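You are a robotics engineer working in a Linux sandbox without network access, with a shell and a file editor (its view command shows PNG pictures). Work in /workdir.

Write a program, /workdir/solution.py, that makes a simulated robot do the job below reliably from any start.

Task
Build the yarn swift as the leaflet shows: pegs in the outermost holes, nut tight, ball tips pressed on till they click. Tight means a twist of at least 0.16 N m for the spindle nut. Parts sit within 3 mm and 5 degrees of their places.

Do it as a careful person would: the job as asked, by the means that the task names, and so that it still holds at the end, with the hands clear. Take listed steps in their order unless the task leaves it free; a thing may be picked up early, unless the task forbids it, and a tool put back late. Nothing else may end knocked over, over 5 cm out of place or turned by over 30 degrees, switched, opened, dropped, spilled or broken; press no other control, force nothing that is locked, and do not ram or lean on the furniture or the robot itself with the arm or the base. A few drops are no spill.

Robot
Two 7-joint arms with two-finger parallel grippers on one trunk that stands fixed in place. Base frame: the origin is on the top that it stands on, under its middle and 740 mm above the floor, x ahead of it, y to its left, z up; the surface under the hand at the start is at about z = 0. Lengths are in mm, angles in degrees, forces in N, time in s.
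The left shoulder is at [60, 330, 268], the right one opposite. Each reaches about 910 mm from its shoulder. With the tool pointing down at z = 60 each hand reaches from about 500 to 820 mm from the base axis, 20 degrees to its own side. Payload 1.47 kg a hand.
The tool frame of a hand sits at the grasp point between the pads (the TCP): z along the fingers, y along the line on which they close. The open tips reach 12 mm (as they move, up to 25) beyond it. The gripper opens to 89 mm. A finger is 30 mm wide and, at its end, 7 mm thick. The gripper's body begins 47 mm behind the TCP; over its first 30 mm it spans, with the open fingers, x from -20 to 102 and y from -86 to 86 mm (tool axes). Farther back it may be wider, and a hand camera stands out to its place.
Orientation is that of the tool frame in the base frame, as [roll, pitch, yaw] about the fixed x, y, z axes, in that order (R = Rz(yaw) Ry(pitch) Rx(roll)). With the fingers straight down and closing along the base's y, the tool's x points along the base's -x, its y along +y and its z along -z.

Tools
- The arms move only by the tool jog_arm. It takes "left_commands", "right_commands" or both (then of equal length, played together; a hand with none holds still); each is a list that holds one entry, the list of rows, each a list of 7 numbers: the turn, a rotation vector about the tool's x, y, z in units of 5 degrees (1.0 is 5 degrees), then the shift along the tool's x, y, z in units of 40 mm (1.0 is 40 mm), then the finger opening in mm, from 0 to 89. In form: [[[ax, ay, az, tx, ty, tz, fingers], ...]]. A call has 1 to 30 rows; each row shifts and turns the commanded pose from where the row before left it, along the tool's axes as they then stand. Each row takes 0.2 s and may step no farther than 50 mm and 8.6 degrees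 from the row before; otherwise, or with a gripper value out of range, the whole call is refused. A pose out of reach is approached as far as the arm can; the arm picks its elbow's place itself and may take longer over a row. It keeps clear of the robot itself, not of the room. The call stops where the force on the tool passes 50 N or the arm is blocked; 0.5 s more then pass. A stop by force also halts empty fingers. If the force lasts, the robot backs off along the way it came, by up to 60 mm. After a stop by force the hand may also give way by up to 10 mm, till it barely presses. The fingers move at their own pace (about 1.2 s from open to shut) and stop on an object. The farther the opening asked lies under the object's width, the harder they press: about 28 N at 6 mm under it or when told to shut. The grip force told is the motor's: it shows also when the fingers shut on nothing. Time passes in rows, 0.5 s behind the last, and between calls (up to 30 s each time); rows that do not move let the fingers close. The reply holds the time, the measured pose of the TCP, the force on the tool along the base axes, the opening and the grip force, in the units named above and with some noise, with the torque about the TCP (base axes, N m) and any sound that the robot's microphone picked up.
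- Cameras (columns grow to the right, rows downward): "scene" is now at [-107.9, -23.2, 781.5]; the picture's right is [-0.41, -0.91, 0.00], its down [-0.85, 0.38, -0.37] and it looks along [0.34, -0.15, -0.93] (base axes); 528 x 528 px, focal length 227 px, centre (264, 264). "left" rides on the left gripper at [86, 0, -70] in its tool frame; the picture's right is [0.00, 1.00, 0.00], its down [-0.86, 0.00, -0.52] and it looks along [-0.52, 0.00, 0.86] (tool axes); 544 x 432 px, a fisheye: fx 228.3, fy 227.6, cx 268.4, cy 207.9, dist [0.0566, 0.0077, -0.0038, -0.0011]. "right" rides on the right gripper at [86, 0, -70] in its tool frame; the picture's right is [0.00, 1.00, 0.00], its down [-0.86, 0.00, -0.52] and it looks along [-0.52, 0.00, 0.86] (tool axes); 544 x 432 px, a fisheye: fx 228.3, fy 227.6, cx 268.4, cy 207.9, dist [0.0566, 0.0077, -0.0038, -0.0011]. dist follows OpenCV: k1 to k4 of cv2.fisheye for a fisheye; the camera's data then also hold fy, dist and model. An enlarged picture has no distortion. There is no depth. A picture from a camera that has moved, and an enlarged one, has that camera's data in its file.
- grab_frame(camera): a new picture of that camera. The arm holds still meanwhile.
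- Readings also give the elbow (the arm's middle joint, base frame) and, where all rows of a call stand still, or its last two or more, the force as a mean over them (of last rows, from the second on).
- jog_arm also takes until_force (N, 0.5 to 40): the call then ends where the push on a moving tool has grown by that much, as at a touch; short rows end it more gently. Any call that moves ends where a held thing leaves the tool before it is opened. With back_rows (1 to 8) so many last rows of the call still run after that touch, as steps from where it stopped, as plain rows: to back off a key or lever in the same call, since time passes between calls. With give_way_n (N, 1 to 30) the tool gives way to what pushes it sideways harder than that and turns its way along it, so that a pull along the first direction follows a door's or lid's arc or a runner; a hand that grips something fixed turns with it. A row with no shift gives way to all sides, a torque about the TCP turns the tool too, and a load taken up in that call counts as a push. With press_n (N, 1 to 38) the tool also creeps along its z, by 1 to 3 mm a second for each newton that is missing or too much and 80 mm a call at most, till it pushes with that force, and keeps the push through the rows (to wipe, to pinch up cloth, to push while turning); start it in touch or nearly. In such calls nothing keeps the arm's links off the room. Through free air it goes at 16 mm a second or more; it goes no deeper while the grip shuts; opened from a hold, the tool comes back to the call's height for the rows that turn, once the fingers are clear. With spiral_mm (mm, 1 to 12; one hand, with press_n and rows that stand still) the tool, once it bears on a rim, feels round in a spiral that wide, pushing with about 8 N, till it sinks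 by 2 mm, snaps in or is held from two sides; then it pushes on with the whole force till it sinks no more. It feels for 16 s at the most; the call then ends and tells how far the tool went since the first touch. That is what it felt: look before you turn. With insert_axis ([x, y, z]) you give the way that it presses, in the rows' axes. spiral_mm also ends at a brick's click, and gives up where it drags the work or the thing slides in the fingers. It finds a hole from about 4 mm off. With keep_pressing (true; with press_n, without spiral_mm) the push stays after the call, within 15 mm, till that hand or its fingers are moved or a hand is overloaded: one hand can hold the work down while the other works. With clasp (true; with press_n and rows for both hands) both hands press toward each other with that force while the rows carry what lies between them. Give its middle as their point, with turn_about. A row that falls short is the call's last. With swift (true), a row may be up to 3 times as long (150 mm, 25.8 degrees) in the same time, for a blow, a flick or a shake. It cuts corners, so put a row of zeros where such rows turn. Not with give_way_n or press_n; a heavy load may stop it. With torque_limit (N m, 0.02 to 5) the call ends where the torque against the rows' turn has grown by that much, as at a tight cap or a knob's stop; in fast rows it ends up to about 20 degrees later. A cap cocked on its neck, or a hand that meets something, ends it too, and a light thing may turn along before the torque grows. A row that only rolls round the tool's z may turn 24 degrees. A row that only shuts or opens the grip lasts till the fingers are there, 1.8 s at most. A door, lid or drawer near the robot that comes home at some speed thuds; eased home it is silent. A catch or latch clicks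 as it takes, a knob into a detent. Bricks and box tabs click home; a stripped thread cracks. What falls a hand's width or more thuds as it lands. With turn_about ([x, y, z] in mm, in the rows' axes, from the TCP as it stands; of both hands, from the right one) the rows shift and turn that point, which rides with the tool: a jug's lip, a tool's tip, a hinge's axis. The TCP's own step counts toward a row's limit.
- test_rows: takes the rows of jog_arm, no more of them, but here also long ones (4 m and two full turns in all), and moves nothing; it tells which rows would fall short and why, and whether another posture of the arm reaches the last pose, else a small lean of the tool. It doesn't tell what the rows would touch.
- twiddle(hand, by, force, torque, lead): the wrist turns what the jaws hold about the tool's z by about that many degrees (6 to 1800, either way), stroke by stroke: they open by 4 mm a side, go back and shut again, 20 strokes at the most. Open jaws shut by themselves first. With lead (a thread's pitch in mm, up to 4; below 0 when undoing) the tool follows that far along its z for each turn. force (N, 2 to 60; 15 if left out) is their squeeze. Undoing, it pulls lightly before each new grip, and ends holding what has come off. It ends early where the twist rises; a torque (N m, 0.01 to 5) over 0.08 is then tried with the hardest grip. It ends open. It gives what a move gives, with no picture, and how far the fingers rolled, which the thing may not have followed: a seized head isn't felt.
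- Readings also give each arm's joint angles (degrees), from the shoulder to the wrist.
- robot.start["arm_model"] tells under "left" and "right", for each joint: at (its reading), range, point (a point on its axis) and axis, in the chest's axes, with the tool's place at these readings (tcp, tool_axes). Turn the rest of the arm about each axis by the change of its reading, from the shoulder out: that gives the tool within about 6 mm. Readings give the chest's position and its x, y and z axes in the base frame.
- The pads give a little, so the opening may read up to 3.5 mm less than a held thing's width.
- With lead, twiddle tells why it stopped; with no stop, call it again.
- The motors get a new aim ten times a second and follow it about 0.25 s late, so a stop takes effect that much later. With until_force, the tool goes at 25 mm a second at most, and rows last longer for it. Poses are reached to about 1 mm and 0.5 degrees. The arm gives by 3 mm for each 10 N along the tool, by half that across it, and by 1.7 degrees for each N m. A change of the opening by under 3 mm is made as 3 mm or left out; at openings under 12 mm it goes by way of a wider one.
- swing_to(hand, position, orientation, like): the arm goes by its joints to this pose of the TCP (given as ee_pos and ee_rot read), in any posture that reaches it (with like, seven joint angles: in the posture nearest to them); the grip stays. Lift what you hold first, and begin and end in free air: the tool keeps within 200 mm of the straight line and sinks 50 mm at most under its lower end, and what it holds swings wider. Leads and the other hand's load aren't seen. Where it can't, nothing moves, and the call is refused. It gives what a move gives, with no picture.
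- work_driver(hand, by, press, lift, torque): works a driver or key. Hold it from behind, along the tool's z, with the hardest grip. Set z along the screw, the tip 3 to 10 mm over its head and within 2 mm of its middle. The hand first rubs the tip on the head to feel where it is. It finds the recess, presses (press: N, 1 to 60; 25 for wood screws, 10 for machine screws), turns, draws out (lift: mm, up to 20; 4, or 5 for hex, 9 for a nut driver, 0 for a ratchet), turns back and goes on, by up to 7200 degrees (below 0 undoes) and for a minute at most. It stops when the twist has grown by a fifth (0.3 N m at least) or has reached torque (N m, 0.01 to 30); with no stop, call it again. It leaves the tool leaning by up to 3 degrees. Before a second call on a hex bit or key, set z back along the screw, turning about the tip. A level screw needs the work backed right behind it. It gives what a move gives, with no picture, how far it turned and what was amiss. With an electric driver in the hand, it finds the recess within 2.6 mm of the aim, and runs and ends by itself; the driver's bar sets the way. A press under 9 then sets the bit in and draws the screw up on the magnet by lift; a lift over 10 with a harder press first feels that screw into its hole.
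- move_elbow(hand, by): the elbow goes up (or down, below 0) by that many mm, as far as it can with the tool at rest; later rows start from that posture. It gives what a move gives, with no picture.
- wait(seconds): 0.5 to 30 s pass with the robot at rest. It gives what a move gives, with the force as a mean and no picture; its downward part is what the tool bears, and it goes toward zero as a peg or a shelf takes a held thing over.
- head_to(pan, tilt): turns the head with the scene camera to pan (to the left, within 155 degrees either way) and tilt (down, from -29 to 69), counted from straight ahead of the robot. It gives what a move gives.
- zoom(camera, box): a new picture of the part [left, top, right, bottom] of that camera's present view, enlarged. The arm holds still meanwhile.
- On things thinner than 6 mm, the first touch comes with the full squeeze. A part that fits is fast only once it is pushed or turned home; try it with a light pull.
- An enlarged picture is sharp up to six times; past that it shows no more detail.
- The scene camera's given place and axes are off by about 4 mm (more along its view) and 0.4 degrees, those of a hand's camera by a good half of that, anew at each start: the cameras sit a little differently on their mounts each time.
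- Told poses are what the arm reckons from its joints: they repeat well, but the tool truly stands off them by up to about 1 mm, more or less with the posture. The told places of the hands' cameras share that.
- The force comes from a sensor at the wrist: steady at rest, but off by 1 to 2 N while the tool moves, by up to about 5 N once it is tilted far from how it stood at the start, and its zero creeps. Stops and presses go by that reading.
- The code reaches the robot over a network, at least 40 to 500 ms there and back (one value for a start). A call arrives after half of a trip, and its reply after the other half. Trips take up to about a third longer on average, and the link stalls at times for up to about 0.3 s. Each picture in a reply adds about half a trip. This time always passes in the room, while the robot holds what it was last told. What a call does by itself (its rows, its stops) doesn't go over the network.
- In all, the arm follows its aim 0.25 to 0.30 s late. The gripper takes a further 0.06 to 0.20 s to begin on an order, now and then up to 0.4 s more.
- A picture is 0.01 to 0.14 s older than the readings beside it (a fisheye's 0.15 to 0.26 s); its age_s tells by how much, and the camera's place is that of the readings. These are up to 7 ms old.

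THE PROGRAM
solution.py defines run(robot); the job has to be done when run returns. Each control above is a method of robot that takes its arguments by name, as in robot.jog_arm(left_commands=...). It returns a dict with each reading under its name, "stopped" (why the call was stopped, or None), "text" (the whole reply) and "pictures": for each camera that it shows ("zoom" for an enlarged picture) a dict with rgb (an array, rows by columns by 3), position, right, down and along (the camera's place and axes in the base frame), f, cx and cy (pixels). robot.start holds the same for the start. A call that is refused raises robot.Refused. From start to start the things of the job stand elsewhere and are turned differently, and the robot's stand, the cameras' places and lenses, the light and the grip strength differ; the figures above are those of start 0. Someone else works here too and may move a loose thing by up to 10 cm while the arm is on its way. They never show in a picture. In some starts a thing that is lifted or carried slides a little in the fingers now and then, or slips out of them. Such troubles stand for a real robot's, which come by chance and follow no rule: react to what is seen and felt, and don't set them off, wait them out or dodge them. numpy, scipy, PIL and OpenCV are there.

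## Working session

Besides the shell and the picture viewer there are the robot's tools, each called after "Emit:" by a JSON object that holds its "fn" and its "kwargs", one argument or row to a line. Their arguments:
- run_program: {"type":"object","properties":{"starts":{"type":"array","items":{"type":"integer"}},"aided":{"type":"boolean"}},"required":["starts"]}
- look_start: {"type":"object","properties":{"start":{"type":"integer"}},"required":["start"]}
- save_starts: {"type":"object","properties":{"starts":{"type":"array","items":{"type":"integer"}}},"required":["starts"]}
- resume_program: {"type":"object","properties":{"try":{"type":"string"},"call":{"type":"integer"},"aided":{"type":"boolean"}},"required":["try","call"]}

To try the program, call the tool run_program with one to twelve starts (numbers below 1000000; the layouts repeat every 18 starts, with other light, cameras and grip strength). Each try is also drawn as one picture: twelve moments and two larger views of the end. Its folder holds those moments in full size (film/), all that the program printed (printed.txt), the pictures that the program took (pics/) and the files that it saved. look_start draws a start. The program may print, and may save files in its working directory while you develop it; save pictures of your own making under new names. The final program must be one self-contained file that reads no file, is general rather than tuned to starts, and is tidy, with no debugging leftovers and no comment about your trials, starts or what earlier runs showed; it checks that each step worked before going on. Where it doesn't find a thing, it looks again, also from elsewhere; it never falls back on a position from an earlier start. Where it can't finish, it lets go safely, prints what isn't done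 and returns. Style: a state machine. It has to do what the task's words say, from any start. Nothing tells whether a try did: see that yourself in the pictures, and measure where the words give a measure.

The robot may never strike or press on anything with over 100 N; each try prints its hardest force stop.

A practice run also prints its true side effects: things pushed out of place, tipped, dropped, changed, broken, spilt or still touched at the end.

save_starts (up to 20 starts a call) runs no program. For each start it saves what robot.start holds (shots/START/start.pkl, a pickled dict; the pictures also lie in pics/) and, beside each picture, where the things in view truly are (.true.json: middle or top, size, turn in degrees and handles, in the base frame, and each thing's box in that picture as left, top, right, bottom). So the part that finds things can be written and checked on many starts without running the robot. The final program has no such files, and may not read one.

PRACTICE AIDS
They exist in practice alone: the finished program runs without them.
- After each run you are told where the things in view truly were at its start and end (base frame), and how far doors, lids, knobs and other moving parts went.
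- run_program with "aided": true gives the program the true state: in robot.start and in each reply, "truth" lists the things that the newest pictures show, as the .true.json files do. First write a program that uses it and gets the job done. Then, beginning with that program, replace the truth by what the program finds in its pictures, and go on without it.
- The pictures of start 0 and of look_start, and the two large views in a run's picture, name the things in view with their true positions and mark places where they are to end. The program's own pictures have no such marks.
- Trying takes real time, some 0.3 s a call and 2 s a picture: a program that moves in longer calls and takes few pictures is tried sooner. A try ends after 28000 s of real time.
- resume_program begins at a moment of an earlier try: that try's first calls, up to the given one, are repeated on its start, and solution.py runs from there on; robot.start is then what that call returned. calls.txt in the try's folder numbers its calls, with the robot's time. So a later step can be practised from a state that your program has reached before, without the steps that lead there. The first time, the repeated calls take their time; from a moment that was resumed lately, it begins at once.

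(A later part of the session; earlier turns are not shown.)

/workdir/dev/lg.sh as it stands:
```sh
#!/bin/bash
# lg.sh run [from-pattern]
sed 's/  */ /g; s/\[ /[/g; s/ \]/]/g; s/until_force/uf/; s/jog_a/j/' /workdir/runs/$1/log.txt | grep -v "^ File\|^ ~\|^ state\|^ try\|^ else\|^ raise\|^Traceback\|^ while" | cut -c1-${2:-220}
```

```bash
cd /workdir && cat dev/fits.py; cat dev/lib.py; for s in 19 20 21 22 23 24 28 29 30 31 34 35; do echo "== $s"; dev/lg.sh 033_start$s 200 | grep -A0 "mount \|measure_load\|STATE bring\|STATE push_in\|TROUBLE\|measure_seat" | awk '/mount /&&/body/{print} /STATE bring.*peg/{f=1} /STATE bring.*ball/{f=0} f' | cut -c1-150| head -30; done
```

```text
import sys,glob,cv2,numpy as np
# fits.py run cols size ids...
d=glob.glob(f'/workdir/runs/{sys.argv[1]}')[0]; cols,size=int(sys.argv[2]),int(sys.argv[3]); fs=sorted(glob.glob(d+'/fit_*.jpg'))
sel=[]
for a in sys.argv[4:]:
    lo,_,hi=a.partition('-'); sel+=range(int(lo),int(hi or lo)+1)
if sel: fs=[f for f in fs if int(f[-7:-4]) in sel]
ims=[cv2.resize(cv2.imread(f),(size,size),interpolation=cv2.INTER_AREA) for f in fs]; ims+=[0*ims[0]]*(-len(ims)%cols)
cv2.imwrite('/workdir/tmp/a.png',np.vstack([np.hstack(ims[i:i+cols]) for i in range(0,len(ims),cols)]))
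import glob, json, sys, time, pickle, os
for _f in sorted(glob.glob('/workdir/src/*.py')): exec(compile(open(_f).read(), _f, 'exec'))
np.set_printoptions(precision=2, suppress=True, linewidth=160)
def load(f):
    c=json.load(open(f[:-4]+'.json'))
    for k in ('position','right','down','along','dist'):
        if k in c: c[k]=np.array(c[k],float)
    c['rgb']=cv2.imread(f)[...,::-1].copy(); return c
def pic(run,i,mount=np.eye(4)): return Picture(load(glob.glob(f'/workdir/runs/{run}*/pics/{i:03d}_*.png')[0]),mount)
def draw(p,solids,pose,text=''):
    im=p.rgb.astype(np.uint8)[...,::-1].copy(); t=Trace(p,solids,pose)
    for u in t.pixels: cv2.circle(im,tuple(int(v*16) for v in u),22,(0,255,0),-1,cv2.LINE_AA,4)
    cv2.putText(im,text,(4,22),0,.7,(0,255,255),2); return im
def sheet(ims,cols,size,out='/workdir/tmp/a.png'):
    ims=[cv2.resize(i,(size,size*i.shape[0]//i.shape[1]),interpolation=cv2.INTER_AREA) for i in ims]
    ims+=[0*ims[0]]*(-len(ims)%cols)
    cv2.imwrite(out,np.vstack([np.hstack(ims[i:i+cols]) for i in range(0,len(ims),cols)]))
class FakeRobot:
    class Refused(Exception): pass
    def __init__(s,st): s.start=pickle.load(open(f'/workdir/shots/{st}/start.pkl','rb'))
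def fake_room(st):
    r=FakeRobot(st); rd={k:v for k,v in r.start.items() if k!='pictures'}
    hands=[Hand(r,n,rd) for n in('left','right')]; room=Room(hands,pickle.load(open('/workdir/tmp/sides.pkl','rb'))[st]); room.parts=[]
    L=pickle.load(open('/workdir/tmp/layouts.pkl','rb'))[st]
    for k,v in L.items():
        v=sorted(v,key=lambda p:p[1,3]); names={'foot':['base','foot'],'arm':['lower arm','upper arm']}.get(k,[k]*4)
        room.parts+=[Part(n,p) for n,p in zip(names,v)]
    room.parts+=[Part('peg',L['rack'][0]@frame((x,0,22))) for x in RACK_PLACES]
    return room
def topview(room,extra=(),text=''):
    im=np.full((300,620,3),255,np.uint8); y0=room.table_sides[1]+60
    def px(p): return (int((y0-p[1])*.4),int((650-p[0])*.4))
    def box(o,c):
        h=np.array(o.half,float)
        if h[0]==0: cv2.circle(im,px(place_of(o.pose)),int(o.radius*.4),c,1)
        else: cv2.polylines(im,[cv2.convexHull(np.array([px(carry(o.pose,h*[a,b,d])) for a in(-1,1) for b in(-1,1) for d in(-1,1)]))],True,c,1)
    for o in room.walls()+MAST+room.columns(): box(o,(0,0,0))
    for p in room.parts:
        for o in obstacles_of(p.name,p.pose): box(o,(0,0,200) if p.name=='ball' else (150,80,0))
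    for n,p in extra:
        for o in obstacles_of(n,p): box(o,(0,160,0))
    cv2.putText(im,text,(4,18),0,.55,(0,0,0),1); return im
def state(run,call):
    G=globals()
    class U(pickle.Unpickler):
        def persistent_load(s,i): return None if i=='robot' else G[i]
    return U(open(glob.glob(f'/workdir/runs/{run}*/state_{call:04d}.pkl')[0],'rb')).load()[0]
def logged(run,n):
    """picture, solids, guess, result of a logged fit"""
    d=glob.glob(f'/workdir/runs/{run}*')[0]
    rec=[r for r in pickle.load(open(d+'/fits.pkl','rb')) if r[0]==n][0]; told,pose,gr=rec[2][0]
    best=None
    for f in glob.glob(d+'/pics/*zoom.json'):
        c=json.load(open(f)); e=norm(np.array(c['position'])-place_of(told))+norm(np.array(c['along'])-told[:3,2])*50
        if e<.5:
            P=Picture(load(f[:-5]+'.png'),inv(told)@pose,gr); k=(abs(P.project(carry(rec[4],[0,0,np.mean([s[1][0] if s[0]=='Drum' else 10 for s in rec[7]])]))-272).max())
            if best is None or k<best[0]: best=(k,P)
    return best[1],[globals()[a](*b) for a,b in rec[7]],rec[3],rec[4]
from scipy.spatial import cKDTree
def dims(factory,views,free=None):
    """views: (picture, pose, free axes 'xyz')"""
    d=np.array(factory.__defaults__,float); d0=d.copy(); poses=[v[1] for v in views]
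    for it in range(7):
        T=[]
        for k,(P,_,ax) in enumerate(views):
            r=fit([P],factory(*d),poses[k],[5*('x' in ax),5*('y' in ax),5*('z' in ax),0,0,0],(3*('x' in ax),3*('y' in ax),0) if it==0 else (0,0,0)); poses[k]=r.pose
            t=Trace(P,factory(*d),r.pose); t.snap(P.slopes(1.3),1.4 if it<3 else .6); T.append(t)
        def res(v):
            out=[]
            for k,(P,_,ax) in enumerate(views):
                t=T[k]; X=poses[k]@frame(v[len(d)+3*k:][:3]*[a in ax for a in 'xyz']); eye=carry(inv(X),place_of(P.pose))
                pts,tg=(np.vstack(a) for a in zip(*(e for s in factory(*v[:len(d)]) for e in s.edges(eye))))
                _,j=cKDTree(pts).query(t.points); pts,tg=pts[j],tg[j]
                u=P.project(carry(X,pts)); n=unit((P.project(carry(X,pts+.1*tg))-u)[:,::-1]*[1,-1]); n*=np.sign(np.sum(n*t.normals,1))[:,None]
                out.append(t.weights*np.sum((u-t.edges)*n,1)/t.scale)
            return np.concatenate(out)
        v=np.r_[d,np.zeros(3*len(views))]; r=res(v); J=np.clip(np.stack([(res(v+1e-3*e)-r)/1e-3 for e in np.eye(len(v))],1),-4,4); w=1/(1+(r/.3)**2)
        v=v-np.linalg.solve(J.T@(w[:,None]*J)+.3*np.eye(len(v)),J.T@(w*r)); d=v[:len(d)]
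        poses=[X@frame(v[len(d)+3*k:][:3]) for k,X in enumerate(poses)]
    print(factory.__name__,dict(zip(factory.__code__.co_varnames,d.round(2).tolist())))
    ims=[]
    for (P,G,ax),X in zip(views,poses):
        r=fit([P],factory(*d),X,[5,5,5,0,0,0],(0,0,0)); print('  ',place_of(X),place_of(inv(G)@X),'free',place_of(inv(X)@r.pose),'%.2f'%r.support); ims.append(draw(P,factory(*d),X))
    return ims
== 19
 mount [1.1 -0.6 2.] [2.5 1.3 -0.6] body [278.6 326.8 0.] -40.79484487687434
STATE bring call 320 built 8 peg
--
 fit 64 measure_load sup 0.68 n 166 at [420. 187.2 147.] d [-0.5 0.5 -1.] [0.1 0.5 -0.]
 fit 65 measure_seat sup 0.92 n 99 at [420. 188.5 88.] d [-0.9 -0.2 0.] [0. 0. -0.1]
STATE push_in call 324 built 8 peg
--
 fit 68 measure_load sup 0.72 n 171 at [182.6 -7.4 22.] d [-0.1 0.3 0.] [0. 0. 0.]
--
STATE bring call 373 built 9 peg
--
 fit 69 measure_load sup 0.67 n 170 at [134.3 467.9 148.1] d [-0.4 -0.1 0.6] [0.3 0.3 0.]
 fit 70 measure_seat sup 1.00 n 101 at [131.6 467.3 88.] d [2. 2.6 0.] [0. 0. 0.6]
STATE push_in call 377 built 9 peg
--
 fit 73 measure_load sup 0.66 n 164 at [346. 9.2 22.] d [-0.3 0.1 0.] [0. 0. 0.]
--
STATE bring call 435 built 10 peg
--
 fit 74 measure_load sup 0.75 n 188 at [414.5 472.1 147.6] d [-0.9 -0.3 -0.7] [0.5 1. 0.]
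 fit 75 measure_seat sup 0.92 n 85 at [416.2 471.6 88.] d [-0.4 -0.8 0.] [0. 0. 0.]
STATE push_in call 439 built 10 peg
--
 fit 78 measure_load sup 0.68 n 185 at [291.4 3.4 22.] d [-0.3 -0.9 -0.] [0. 0. 0.]
--
STATE bring call 495 built 11 peg
--
 fit 79 measure_load sup 0.69 n 165 at [138.3 184.4 147.2] d [-0.6 0.8 -0.8] [0. 0.6 -0.]
 fit 80 measure_seat sup 1.00 n 100 at [140.3 183. 88.] d [-0.4 1.5 0.] [0. 0. 0.2]
STATE push_in call 498 built 11 peg
== 20
 mount [2.2 3. 6.8] [-1.1 1.4 0.7] body [324.6 -283.8 0.] -43.85802824926647
STATE bring call 254 built 8 peg
--
 fit 57 measure_load sup 0.66 n 165 at [464.4 -426. 146.4] d [-0.4 0.2 -1.] [-0. 0.5 -0.]
 fit 58 measure_seat sup 0.95 n 97 at [464.9 -424.8 88.] d [-1.1 -0.9 0.] [0. 0. -0.7]
STATE push_in call 257 built 8 peg
--
 fit 61 measure_load sup 0.60 n 164 at [209.6 -501.1 22.] d [-0.1 0. 0.] [0. 0. 0.]
--
STATE bring call 310 built 9 peg
--
 fit 62 measure_load sup 0.71 n 164 at [180.7 -145.3 147.7] d [-0.4 0.3 -0.6] [0.3 0.4 -0.]
 fit 63 measure_seat sup 0.92 n 114 at [179.1 -143.6 88.] d [2.1 0.7 0.] [0. 0. -0.2]
STATE push_in call 314 built 9 peg
--
 fit 66 measure_load sup 0.66 n 164 at [155.1 -509.1 22.] d [0.3 0.1 0.] [0. 0. 0.]
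--
STATE bring call 360 built 10 peg
--
 fit 67 measure_load sup 0.62 n 164 at [464. -144.8 146.9] d [-0.7 -0.2 -0.9] [-0.1 0.7 0.]
 fit 68 measure_seat sup 0.95 n 91 at [463.9 -142.9 88.] d [-0.2 -0.4 0.] [0. 0. -0.5]
STATE push_in call 364 built 10 peg
--
 fit 71 measure_load sup 0.68 n 169 at [100.9 -517.6 22.] d [0.1 -0.2 0.] [0. 0. 0.]
--
STATE bring call 419 built 11 peg
--
 fit 72 measure_load sup 0.76 n 170 at [181.3 -426.4 147.7] d [-1.1 0.1 -0.7] [-0.1 1. -0.]
 fit 73 measure_seat sup 1.00 n 89 at [181.3 -427.6 88.] d [1.3 -0.8 0.] [0. 0. -0.6]
STATE push_in call 422 built 11 peg
== 21
 mount [1.5 -0. -2.7] [1.8 2.6 -0.5] body [297.7 366.6 -0.] -37.45355143914067
== 22
 mount [2.5 1.4 -2.3] [-1.2 -3.6 3.8] body [272.7 -307.4 -0.] -130.86320473824617
STATE bring call 251 built 8 peg
--
 fit 57 measure_load sup 0.61 n 166 at [406.2 -162.7 147.4] d [-1.5 0.1 -0.8] [0.1 1.6 0.]
 fit 58 measure_seat sup 0.94 n 114 at [406.4 -159.6 88.] d [0.5 2.6 0.] [0. 0. -0.2]
STATE push_in call 255 built 8 peg
--
 fit 61 measure_load sup 0.67 n 168 at [120.7 -584.7 22.] d [0.1 -0.2 0.] [0. 0. 0.]
--
STATE bring call 307 built 9 peg
--
 fit 62 measure_load sup 0.77 n 191 at [136.4 -456.5 147.3] d [-0.3 -0.2 -0.7] [0.3 0.3 0.]
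 fit 63 measure_seat sup 1.00 n 101 at [136.2 -456.7 88.] d [1. -0.5 0.] [0. 0. -0.9]
STATE push_in call 310 built 9 peg
--
 fit 66 measure_load sup 0.68 n 166 at [75. -553.3 22.] d [-0.7 0.1 -0.] [0. 0. 0.]
--
STATE bring call 369 built 10 peg
--
 fit 67 measure_load sup 0.67 n 167 at [417.4 -442.9 145.6] d [-1.1 0.1 -2.1] [0.1 1.1 -0.]
 fit 68 measure_seat sup 0.88 n 101 at [420.2 -441.3 88.] d [-0.5 2.6 0.] [0. 0. -0.5]
STATE push_in call 372 built 10 peg
--
 fit 71 measure_load sup 0.74 n 193 at [29.9 -522.1 22.] d [-0.4 -0.6 0.] [0. 0. 0.]
--
STATE bring call 432 built 11 peg
--
 fit 72 measure_load sup 0.80 n 170 at [121.9 -175.1 147.] d [-0.1 0.3 -1.3] [-0.3 0.1 -0.]
 fit 73 measure_seat sup 1.00 n 102 at [124.7 -170.5 88.] d [1.3 -4.3 0.] [0. 0. -1.3]
STATE push_in call 437 built 11 peg
== 23
 mount [-1.3 0.8 0.6] [1.6 3.2 0.3] body [279.1 369.3 -0.] -34.118129671643715
STATE bring call 263 built 8 peg
--
 fit 58 measure_load sup 0.66 n 165 at [433.2 244.7 147.9] d [-0.9 0. -1.] [0. 0.9 0.]
 fit 59 measure_seat sup 1.00 n 100 at [434.6 245.8 88.] d [0.3 -0.2 0.] [0. 0. 0.1]
STATE push_in call 266 built 8 peg
--
 fit 62 measure_load sup 0.69 n 193 at [225.1 92.7 22.] d [0.5 -0.7 0.] [0. 0. 0.]
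--
STATE bring call 326 built 9 peg
--
 fit 63 measure_load sup 0.78 n 194 at [118.9 491.7 148.4] d [-0.9 0.4 -0.3] [0.1 0.9 -0.]
 fit 64 measure_seat sup 0.97 n 105 at [117.2 490.7 88.] d [0.6 2.4 0.] [0. 0. 0.3]
STATE push_in call 330 built 9 peg
--
 fit 67 measure_load sup 0.59 n 166 at [170.4 91.4 22.] d [-0.4 -0.1 0.] [0. 0. 0.]
--
STATE bring call 384 built 10 peg
--
 fit 68 measure_load sup 0.77 n 165 at [398. 526.7 147.8] d [-0.8 0.1 -0.9] [-0.1 0.8 -0.]
 fit 69 measure_seat sup 0.75 n 110 at [399.4 526.1 88.] d [-0.8 -1.7 0.] [0. 0. -0.3]
STATE push_in call 388 built 10 peg
--
 fit 72 measure_load sup 0.69 n 167 at [115.5 89.8 22.] d [0.4 -0.1 -0.] [0. 0. 0.]
--
STATE bring call 447 built 11 peg
--
 fit 73 measure_load sup 0.69 n 168 at [152.7 211.5 146.5] d [-1.6 0.1 -1.8] [-0. 1.7 0.]
 fit 74 measure_seat sup 0.95 n 99 at [154.8 209.2 88.] d [1.1 2.3 0.] [0. 0. 0.2]
STATE push_in call 450 built 11 peg
== 24
 mount [2.7 1.4 0.3] [2.8 -2.7 -0.4] body [271.4 -296.6 -0.] -125.6122494481696
STATE bring call 248 built 8 peg
--
 fit 57 measure_load sup 0.72 n 165 at [393.9 -143.1 146.1] d [-1.7 0.2 -2.5] [0.2 1.8 -0.]
 fit 58 measure_seat sup 0.90 n 111 at [396.4 -140.9 88.] d [0.1 0.3 0.] [0. 0. 0.3]
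STATE push_in call 252 built 8 peg
--
TROUBLE the peg has caught on an edge
--
STATE bring call 271 built 8 peg
--
 fit 60 measure_load sup 0.72 n 167 at [395.7 -143.6 146.5] d [-0.1 0.2 -0.4] [-0. 0.1 -0.]
 fit 61 measure_seat sup 0.89 n 111 at [396.9 -141.3 88.] d [0.2 1.3 0.] [0. 0. 0.6]
STATE push_in call 274 built 8 peg
--
TROUBLE the peg has caught on an edge
--
STATE bring call 293 built 8 peg
--
 fit 63 measure_load sup 0.69 n 166 at [395.8 -144.2 146.3] d [-0.3 0.2 0.1] [-0. 0.3 -0.]
 fit 64 measure_seat sup 0.94 n 111 at [396.5 -141.9 88.] d [-0.6 1.7 0.] [0. 0. 0.7]
STATE push_in call 296 built 8 peg
--
TROUBLE the peg has caught on an edge
--
STATE bring call 317 built 8 peg
--
 fit 66 measure_load sup 0.67 n 165 at [394.8 -145.6 146.2] d [-0.5 -0.1 0.] [0.1 0.5 0.]
 fit 67 measure_seat sup 0.95 n 110 at [396.8 -142. 88.] d [-0.5 1.8 0.] [0. 0. 0.7]
STATE push_in call 320 built 8 peg
== 28
 mount [0.2 0. -0.1] [2.3 -2.1 0.9] body [316.9 202.9 0.] -143.78046805705023
STATE bring call 273 built 8 peg
--
 fit 56 measure_load sup 0.52 n 166 at [485.1 305.9 147.7] d [-1.1 0.1 -0.2] [0.1 1.1 0.]
 fit 57 measure_seat sup 0.93 n 86 at [489.2 307.8 88.] d [1.8 -1.2 0.] [0. 0. -0.9]
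STATE push_in call 277 built 8 peg
--
 fit 60 measure_load sup 0.63 n 165 at [203.5 -34.5 22.] d [0.1 -0. 0.] [0. 0. 0.]
--
STATE bring call 327 built 9 peg
--
 fit 61 measure_load sup 0.66 n 191 at [145.5 99.8 146.9] d [-0.7 -0.1 -1.] [0.4 0.7 -0.]
 fit 62 measure_seat sup 0.92 n 102 at [145.7 99.7 88.] d [-0.2 -0.7 0.] [0. 0. -0.3]
STATE push_in call 330 built 9 peg
--
 fit 65 measure_load sup 0.58 n 165 at [313.5 -29.3 22.] d [0.3 0.2 -0.] [0. 0. 0.]
--
STATE bring call 385 built 10 peg
--
 fit 66 measure_load sup 0.62 n 188 at [419.1 31.2 146.7] d [-1. -0.7 -0.5] [0.4 1. 0.]
 fit 67 measure_seat sup 0.90 n 100 at [423.3 34.1 88.] d [-0.4 4.4 0.] [0. 0. 0.3]
STATE push_in call 389 built 10 peg
--
 fit 70 measure_load sup 0.62 n 166 at [367.9 -26.4 22.] d [-0. 0. -0.] [0. 0. 0.]
--
STATE bring call 444 built 11 peg
--
 fit 71 measure_load sup 0.55 n 168 at [208.8 371.8 145.2] d [-1.3 -0.1 -1.9] [0.1 1.4 -0.]
 fit 72 measure_seat sup 0.92 n 95 at [214.4 375.7 88.] d [0.7 -5.6 0.] [0. 0. -0.8]
STATE push_in call 448 built 11 peg
== 29
 mount [0.6 -0.9 -2.1] [1.2 -0.6 -0.9] body [273.8 262.9 -0.] -62.78206688618715
STATE bring call 289 built 8 peg
--
 fit 59 measure_load sup 0.66 n 165 at [358.5 82.9 145.8] d [-1.4 -0.2 -1.6] [-0.1 1.5 0.]
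 fit 60 measure_seat sup 0.93 n 104 at [360.2 84.7 88.] d [-1.6 1.7 0.] [0. 0. -0.2]
STATE push_in call 293 built 8 peg
--
 fit 63 measure_load sup 0.63 n 165 at [241. 57.8 22.] d [0.5 -0.3 -0.] [0. 0. 0.]
--
STATE bring call 347 built 9 peg
--
 fit 64 measure_load sup 0.72 n 165 at [187.7 444.4 147.8] d [-0.5 -0.2 0.] [-0.1 0.5 -0.]
 fit 65 measure_seat sup 0.93 n 109 at [189.5 447.6 88.] d [2.6 -3.4 0.] [0. 0. -0.3]
STATE push_in call 351 built 9 peg
--
 fit 68 measure_load sup 0.66 n 164 at [289.5 31.9 22.] d [0.3 0.3 0.] [0. 0. 0.]
--
STATE bring call 407 built 10 peg
--
 fit 69 measure_load sup 0.56 n 183 at [455.3 346.9 147.3] d [-0.9 -1.9 -0.1] [0.5 0.9 0.]
 fit 70 measure_seat sup 0.92 n 85 at [456.7 348.6 88.] d [1.3 0.9 0.] [0. 0. 0.4]
STATE push_in call 411 built 10 peg
--
 fit 73 measure_load sup 0.66 n 170 at [143.2 110. 22.] d [-0.3 -0.2 0.] [0. 0. 0.]
--
STATE bring call 462 built 11 peg
--
 fit 74 measure_load sup 0.79 n 170 at [92.6 180.1 147.5] d [-0.4 0.4 -0.5] [0. 0.4 -0.]
 fit 75 measure_seat sup 1.00 n 101 at [93.9 178.6 88.] d [-0.6 0.8 0.] [0. 0. 0.3]
STATE push_in call 465 built 11 peg
== 30
 mount [1.8 2.3 0.9] [-2.8 -1.2 -0.5] body [248.2 -262.3 0.] -120.95699387754738
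STATE bring call 289 built 8 peg
--
 fit 61 measure_load sup 0.62 n 166 at [348.3 -90.7 148.2] d [-0.7 0.6 -0.8] [0.1 0.7 -0.]
 fit 62 measure_seat sup 0.94 n 114 at [349. -89.8 88.] d [0.3 -0.6 0.] [0. 0. 0.]
STATE push_in call 293 built 8 peg
--
 fit 65 measure_load sup 0.68 n 171 at [161.1 -512.7 22.] d [0.4 -0. -0.] [0. 0. 0.]
--
STATE bring call 353 built 9 peg
--
 fit 66 measure_load sup 0.73 n 174 at [137.2 -428. 145.9] d [-2.5 0.1 -2.6] [0.2 2.5 -0.]
 fit 67 measure_seat sup 0.90 n 101 at [137. -430.9 88.] d [1.4 -1. 0.] [0. 0. -0.2]
STATE push_in call 356 built 9 peg
--
TROUBLE the peg has caught on an edge
--
STATE bring call 372 built 9 peg
--
 fit 69 measure_load sup 0.76 n 173 at [139. -429.8 146.1] d [0.3 0.4 0.1] [0.2 -0.3 -0.]
 fit 70 measure_seat sup 0.90 n 101 at [137.7 -430.1 88.] d [0.3 -3.2 0.] [0. 0. -0.8]
STATE push_in call 375 built 9 peg
--
 fit 73 measure_load sup 0.67 n 171 at [108. -500.1 22.] d [0.7 0. 0.] [0. 0. 0.]
--
STATE bring call 429 built 10 peg
--
 fit 74 measure_load sup 0.73 n 173 at [411.5 -365.9 145.7] d [-2.8 -0.1 -2.2] [0.1 2.7 0.]
 fit 75 measure_seat sup 0.96 n 117 at [414.9 -360.9 88.] d [-1.5 6. 0.] [0. 0. 1.4]
STATE push_in call 432 built 10 peg
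== 31
 mount [-0.2 0.3 -0.4] [-2.9 -0.7 2.3] body [266. 243.4 -0.] -65.7536181258595
STATE bring call 312 built 8 peg
--
 fit 60 measure_load sup 0.69 n 165 at [352.1 63.1 146.2] d [-1.2 0.2 -1.9] [0.1 1.3 -0.]
 fit 61 measure_seat sup 0.67 n 107 at [353.1 60.3 88.] d [2.3 -1.5 0.] [0. 0. -0.2]
STATE push_in call 315 built 8 peg
--
TROUBLE the peg has caught on an edge
--
STATE bring call 334 built 8 peg
--
 fit 63 measure_load sup 0.75 n 166 at [352.5 63.7 146.6] d [-1.1 0.2 -0.1] [0. 1.1 -0.]
 fit 64 measure_seat sup 0.68 n 107 at [353.1 60.1 88.] d [2.4 -2.8 0.] [0. 0. -0.4]
STATE push_in call 337 built 8 peg
--
TROUBLE the peg has caught on an edge
--
STATE bring call 355 built 8 peg
--
 fit 66 measure_load sup 0.71 n 164 at [351.4 63.9 146.1] d [-0.7 -0.4 0.1] [0. 0.7 -0.]
 fit 67 measure_seat sup 0.68 n 106 at [352.5 60.2 88.] d [2.1 -3.2 0.] [0. 0. -0.6]
STATE push_in call 358 built 8 peg
--
TROUBLE the peg has caught on an edge
--
STATE bring call 376 built 8 peg
--
 fit 69 measure_load sup 0.70 n 163 at [349.1 62.7 146.4] d [-0.9 0.3 -0.4] [0.1 0.9 -0.]
 fit 70 measure_seat sup 0.72 n 108 at [353.3 59.5 88.] d [3.1 -1. 0.] [0. 0. 0.1]
STATE push_in call 379 built 8 peg
== 34
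 mount [3.9 -1.8 1.4] [0.8 -1.6 0.] body [277. -234.2 0.] -110.42226698849723
STATE bring call 304 built 8 peg
--
 fit 59 measure_load sup 0.68 n 167 at [413.9 -89.4 147.8] d [-0.4 -0.1 -0.5] [-0.2 0.4 0.]
 fit 60 measure_seat sup 0.93 n 104 at [413.2 -88.4 88.] d [0.2 1.2 0.] [0. 0. 0.4]
STATE push_in call 307 built 8 peg
--
 fit 63 measure_load sup 0.73 n 151 at [259.4 -506. 22.] d [0.1 0.2 0.] [0. 0. 0.]
--
STATE bring call 354 built 9 peg
--
 fit 64 measure_load sup 0.74 n 159 at [137.6 -380.2 147.7] d [-1.9 -0.3 -0.7] [-0. 1.8 0.]
 fit 65 measure_seat sup 0.99 n 95 at [139.4 -383. 88.] d [1.9 1.6 0.] [0. 0. 0.4]
STATE push_in call 357 built 9 peg
--
TROUBLE the peg has caught on an edge
--
STATE bring call 371 built 9 peg
--
 fit 67 measure_load sup 0.79 n 159 at [142.3 -383.6 148.2] d [0.8 0.1 -0.2] [0.1 -0.8 -0.]
 fit 68 measure_seat sup 1.00 n 94 at [144.2 -383.5 88.] d [-1. 0.3 0.] [0. 0. -0.2]
STATE push_in call 374 built 9 peg
--
TROUBLE the right hand was stopped: fell short
--
TROUBLE the right hand was stopped: fell short
--
TROUBLE the right hand was stopped: fell short
--
TROUBLE the right hand was stopped: fell short
== 35
 mount [2.2 -0.4 -0.] [-6.2 -0.3 -0.1] body [303.5 203.5 0.] -58.88816750385038
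STATE bring call 393 built 8 peg
--
 fit 72 measure_load sup 0.71 n 165 at [405.7 31.2 146.6] d [-0.4 -0.1 -1.] [-0.1 0.4 0.]
 fit 73 measure_seat sup 0.88 n 97 at [404.5 32.8 88.] d [-2. -1.9 0.] [0. 0. 0.2]
STATE push_in call 397 built 8 peg
--
 fit 76 measure_load sup 0.74 n 162 at [300.3 -17.1 22.] d [-0.1 -0.2 0.] [0. 0. 0.]
--
STATE bring call 458 built 9 peg
--
 fit 77 measure_load sup 0.78 n 164 at [201.3 375.1 146.6] d [-0.3 0.6 -1.] [0.4 0.3 0.]
 fit 78 measure_seat sup 0.71 n 106 at [190.9 374.9 88.] d [5.1 10.1 0.] [0. 0. 1.8]
STATE push_in call 461 built 9 peg
--
 fit 81 measure_load sup 0.71 n 163 at [249.2 -36.6 22.] d [-0.1 0. 0.] [0. 0. 0.]
--
STATE bring call 513 built 10 peg
--
 fit 82 measure_load sup 0.70 n 162 at [470. 315. 149.] d [0. -0.1 0.4] [0. -0.1 0.]
 fit 83 measure_seat sup 0.78 n 111 at [469. 308.6 88.] d [-4.2 -4.5 0.] [0. 0. -2.3]
STATE push_in call 517 built 10 peg
--
 fit 86 measure_load sup 0.79 n 161 at [197.2 -56.9 22.] d [0.3 -0.1 0.] [0. 0. 0.]
--
STATE bring call 572 built 11 peg
--
 fit 87 measure_load sup 0.75 n 163 at [134.9 96.3 146.8] d [-0.5 -0.5 -0.9] [-0.1 0.5 -0.]
 fit 88 measure_seat sup 0.91 n 116 at [127.8 95.6 88.] d [6.4 -3.8 0.] [0. 0. -0.9]
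STATE push_in call 575 built 11 peg
```

```bash
cd /workdir && python3 dev/fits.py 033_start31 3 520 59 60 61 63 64 69 && cp tmp/a.png tmp/b.png && python3 dev/fits.py 033_start30 3 520 65 66 67 69 73 74
```

```text
(no output)
```

View /workdir/tmp/b.png

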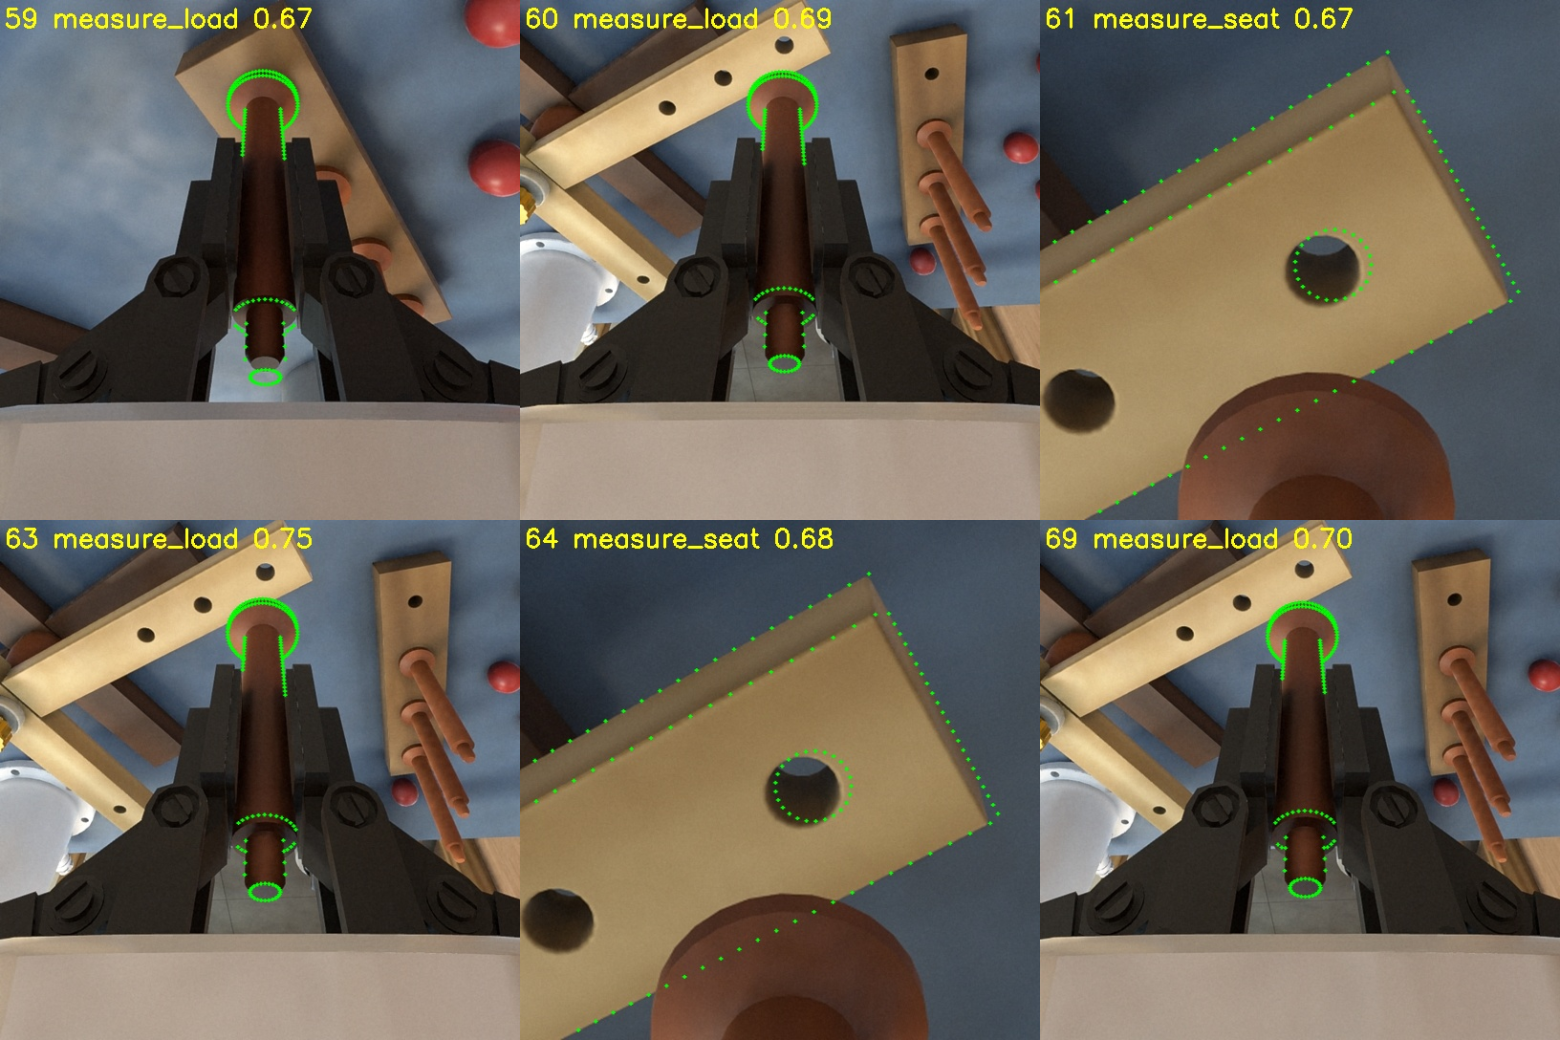

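View /workdir/tmp/a.png

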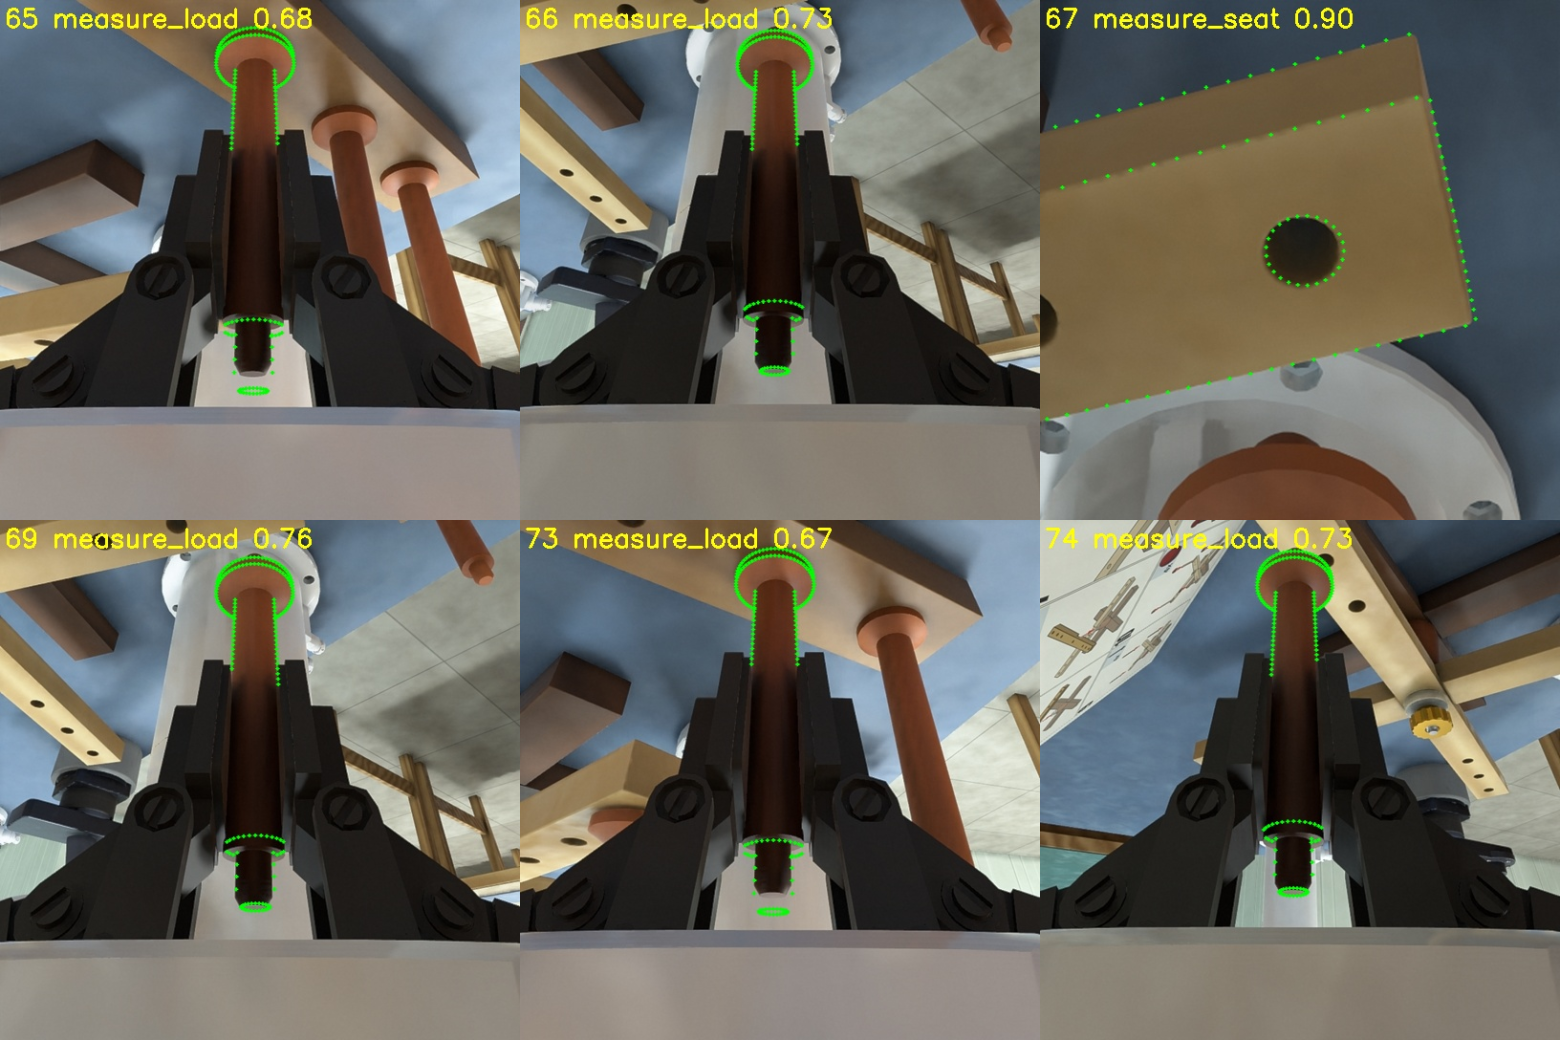

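```bash
cd /workdir && for s in 19 20 21 22 23 24 28 29 30 31 34 35; do echo "== $s"; dev/lg.sh 033_start$s 200 | awk '/^STATE/{st=$2; part=$7 $8} /fit .*measure_load/&&st=="bring"{sub(/.* d /,""); printf "%s %s; ", part, $0} END{print ""}' | sed 's/-0\. /0 /g; s/ 0\.\]/ 0]/g; s/-0\.\]/0]/g; s/\[0\. /[0 /g; s/ 0\. / 0 /g; s/ \[0 0 0\]//g; s/ \[0 0\. 0\]//g'; done
```

```text
== 19
foot [0.5 -0.6 -3.5] [0 -2.3 0.1]; foot [-1.2 0 0]; spacer [0 -0.2 -0.3]; washer [0 -0.6 0]; lowerarm [0 -0.3 -0.1] [0.1 0.2 0.1]; lowerarm [-0.3 -0.1 0]; upperarm [1.1 0 -5.5] [0 -4.6 0.1]; upperarm [-0.7 0 0]; washer [0 -0.3 0]; nut [0 0.4 -0.6]; peg [-0.5 0.5 -1.] [0.1 0.5 0]; peg [-0.4 -0.1 0.6] [0.3 0.3 0]; peg [-0.9 -0.3 -0.7] [0.5 1. 0]; peg [-0.6 0.8 -0.8] [0 0.6 0]; ball [0 0.2 -0.6]; ball [0 0.5 -1.]; ball [0 0.3 -0.7]; ball [0 0.1 -0.8]; 
== 20
foot [0 -0.2 0.5] [0 0 -0.2]; foot [0.3 -0.1 0]; spacer [0 -0.4 0]; washer [0 0 0.5]; lowerarm [-0.1 -0.2 -0.2] [0.3 0.3 -0.2]; lowerarm [-0.2 0 0]; upperarm [0 0.3 0.4] [0 -0.1 -0.3]; upperarm [0.1 0 0]; washer [0 -0.1 -0.6]; nut [0 0 0.1]; peg [-0.4 0.2 -1.] [0 0.5 0]; peg [-0.4 0.3 -0.6] [0.3 0.4 0]; peg [-0.7 -0.2 -0.9] [-0.1 0.7 0]; peg [-1.1 0.1 -0.7] [-0.1 1. 0]; ball [0 -0.7 -0.6]; ball [0 0 -0.8]; ball [0 0 -0.6]; ball [0 0.3 0.6]; ball [0 0 -0.1]; ball [0 0.2 0.2]; ball [0 -0.2 -0.6]; 
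== 21
foot [0 0.4 -1.] [0 0.1 0.1]; foot [-3. 0 0]; spacer [0 -0.2 -0.9]; washer [0 1.5 0.8]; lowerarm [0.1 0.4 -0.8] [0.2 -0.3 0]; lowerarm [-0.6 0.1 0]; upperarm [0 0.3 -0.5] [0 0 -0.1]; upperarm [-1.3 -0.1 0]; washer [0 -0.3 -0.8]; 
== 22
foot [0 0.4 -0.4] [0.1 0.1 -0.4]; foot [0.5 -0.1 0]; spacer [0 -0.2 0.2]; washer [0 -0.7 0]; lowerarm [0 0.1 0.4] [0 0.1 -0.6]; lowerarm; upperarm [0 -0.2 0.6] [0 -0.1 -0.5]; upperarm [0.2 0.1 0]; washer [0 0.6 -0.1]; nut [0 0.3 -0.3]; peg [-1.5 0.1 -0.8] [0.1 1.6 0]; peg [-0.3 -0.2 -0.7] [0.3 0.3 0]; peg [-1.1 0.1 -2.1] [0.1 1.1 0]; peg [-0.1 0.3 -1.3] [-0.3 0.1 0]; ball [0 -0.4 -0.3]; ball [0 0.2 -1.1]; ball [0 0.2 0.9]; ball [0 -0.1 -0.3]; 
== 23
foot [0 -0.4 -0.2] [0 0.2 0.2]; foot [-1.3 0.2 0]; spacer [0 -0.7 -0.3]; washer [0 -1.2 0.1]; lowerarm [0 -0.2 -0.4] [0 0.2 0]; lowerarm [-0.4 0 0]; upperarm [0 -0.2 0.3] [0 0.1 -0.1]; upperarm [-0.2 0 0]; washer [0 -0.5 0.5]; nut [0 -0.3 0.4]; peg [-0.9 0 -1.] [0 0.9 0]; peg [-0.9 0.4 -0.3] [0.1 0.9 0]; peg [-0.8 0.1 -0.9] [-0.1 0.8 0]; peg [-1.6 0.1 -1.8] [0 1.7 0]; ball [0 -0.4 -1.4]; ball [0 0 -0.4]; ball [0 0 -0.5]; ball [0 -0.5 -1.1]; 
== 24
foot [-0.2 0.5 0.8] [-0.1 1.2 0.3]; foot [-0.9 -0.2 0]; spacer [0 0 0.8]; washer [0 -0.8 -0.8]; lowerarm [0 -0.3 0.3] [-0.1 0.1 0.2]; lowerarm [-0.3 -0.2 0]; upperarm [-0.1 0.6 0.2] [-0.1 0.3 0.3]; upperarm [-0.6 -0.2 0]; washer [0 -0.2 -0.4]; nut [0 -0.1 0]; peg [-1.7 0.2 -2.5] [0.2 1.8 0]; peg [-0.1 0.2 -0.4] [0 0.1 0]; peg [-0.3 0.2 0.1] [0 0.3 0]; peg [-0.5 -0.1 0] [0.1 0.5 0]; peg [-0.8 0.1 -2.3] [0.1 0.8 0]; peg [-2.1 0.2 -2.5] [0.2 2.1 0]; peg [-1.1 -0.1 -3.4] [0.1 1. 0]; peg [-0.6 0.6 -1.2] [0.3 0.5 0]; 
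== 28
foot [0 0.4 -0.9] [0 0.2 0]; foot [-0.7 -0.2 0]; spacer [0 -0.1 -0.1]; washer [0 -0.1 -0.3]; lowerarm [0.4 0 -2.6] [0.3 -1.8 -0.1]; lowerarm; upperarm [0.1 -0.1 -0.3] [0 -0.4 0]; upperarm [-0.2 -0.3 0]; washer [0 -0.2 -1.2]; nut [0 -0.3 0.2]; peg [-1.1 0.1 -0.2] [0.1 1.1 0]; peg [-0.7 -0.1 -1.] [0.4 0.7 0]; peg [-1. -0.7 -0.5] [0.4 1. 0]; peg [-1.3 -0.1 -1.9] [0.1 1.4 0]; ball [0 -0.2 -0.3]; ball [0 0.1 -1.2]; ball [0 -0.2 -1.4]; ball [0 0.1 1.2]; 
== 29
foot [-0.1 0.2 1.1] [0 0.5 -0.1]; foot [0.2 -0.1 0]; spacer [0 -0.3 -0.5]; washer [0 0.4 -0.4]; lowerarm [0 0.4 0] [0.1 -0.1 0.2]; lowerarm [-0.1 -0.1 0]; upperarm [0 0.1 0] [0 -0.1 0]; upperarm [0.3 0 0]; washer [0 -0.1 0.1]; nut [0 0 0.1]; peg [-1.4 -0.2 -1.6] [-0.1 1.5 0]; peg [-0.5 -0.2 0] [-0.1 0.5 0]; peg [-0.9 -1.9 -0.1] [0.5 0.9 0]; peg [-0.4 0.4 -0.5] [0 0.4 0]; ball [0 -0.1 -0.3]; ball [0 0.9 -1.]; ball [0 -0.3 -0.7]; ball [0 -0.2 -1.]; 
== 30
foot [0.4 0.3 -3.4] [0 -1.9 0.1]; foot [-1.2 -0.2 0]; spacer [0 -0.4 0.1]; washer [0 -0.4 -0.4]; lowerarm [0 0.1 0.2] [0 -0.1 0.1]; lowerarm [-0.2 -0.1 0]; upperarm [0 -0.1 -0.2] [0 0.2 0.2]; upperarm [-0.3 -0.1 0]; washer [0 0.2 -0.7]; nut [0 0.2 0.1]; peg [-0.7 0.6 -0.8] [0.1 0.7 0]; peg [-2.5 0.1 -2.6] [0.2 2.5 0]; peg [0.3 0.4 0.1] [0.2 -0.3 0]; peg [-2.8 -0.1 -2.2] [0.1 2.7 0]; 
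== 31
foot [-0.1 0.4 0.3] [0 0.3 -0.1]; foot [0.4 -0.1 0]; spacer [0 -0.1 -5.5]; washer [0 0.2 -0.1]; lowerarm [0 0.1 0.1] [0.1 0.2 -0.1]; lowerarm [0.1 -0.1 0]; upperarm [-0.1 0.3 0.5] [0 0.3 -0.2]; upperarm [0.5 0 0]; washer [0 -0.3 0.1]; nut [0 -0.2 -0.3]; peg [-1.2 0.2 -1.9] [0.1 1.3 0]; peg [-1.1 0.2 -0.1] [0 1.1 0]; peg [-0.7 -0.4 0.1] [0 0.7 0]; peg [-0.9 0.3 -0.4] [0.1 0.9 0]; peg [-0.7 -0.1 0.4] [0 0.7 0]; peg [-0.7 -0.2 -0.1] [0 0.7 0]; peg [-0.6 0.4 0] [-0.1 0.6 0]; 
== 34
foot [0 0.6 0.1] [0 -0.1 0.1]; foot [0.4 0.1 0]; spacer [0 0.2 -0.4]; washer [0 0.5 0.1]; lowerarm [0 0.2 0.3] [0.1 0 0.1]; lowerarm [0.5 -0.1 0]; upperarm [0 -0.4 0] [0.1 0.1 0.1]; upperarm [0.2 0 0]; washer [0 0.4 -0.1]; nut [0 0.1 0.3]; peg [-0.4 -0.1 -0.5] [-0.2 0.4 0]; peg [-1.9 -0.3 -0.7] [0 1.8 0]; peg [0.8 0.1 -0.2] [0.1 -0.8 0]; 
== 35
foot [0.1 1.6 0] [2.9 -0.7 -0.3]; foot [0.1 -0.1 0]; foot [-0.1 0.7 1.9] [0 0.9 -0.2]; foot [0.2 -0.1 0]; foot [0.1 1.3 0.3] [2.9 -0.5 -0.3]; foot [0.2 -0.2 0]; spacer [0 0.1 0.2]; washer [0 0.1 0.3]; lowerarm [0 -0.5 0.8] [0.1 -0.2 -0.1]; lowerarm [1.4 -0.1 0]; upperarm [0.5 0.1 -0.9] [0 -2.3 -0.1]; upperarm [3.7 -0.2 0]; washer [0 0 0.8]; nut [0 0.1 -0.2]; peg [-0.4 -0.1 -1.] [-0.1 0.4 0]; peg [-0.3 0.6 -1.] [0.4 0.3 0]; peg [0 -0.1 0.4] [0 -0.1 0]; peg [-0.5 -0.5 -0.9] [-0.1 0.5 0]; ball [0 -0.1 0.2]; ball [0 0.1 -0.9]; ball [0 0.3 0.2]; ball [0 0.4 -0.1]; 
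```

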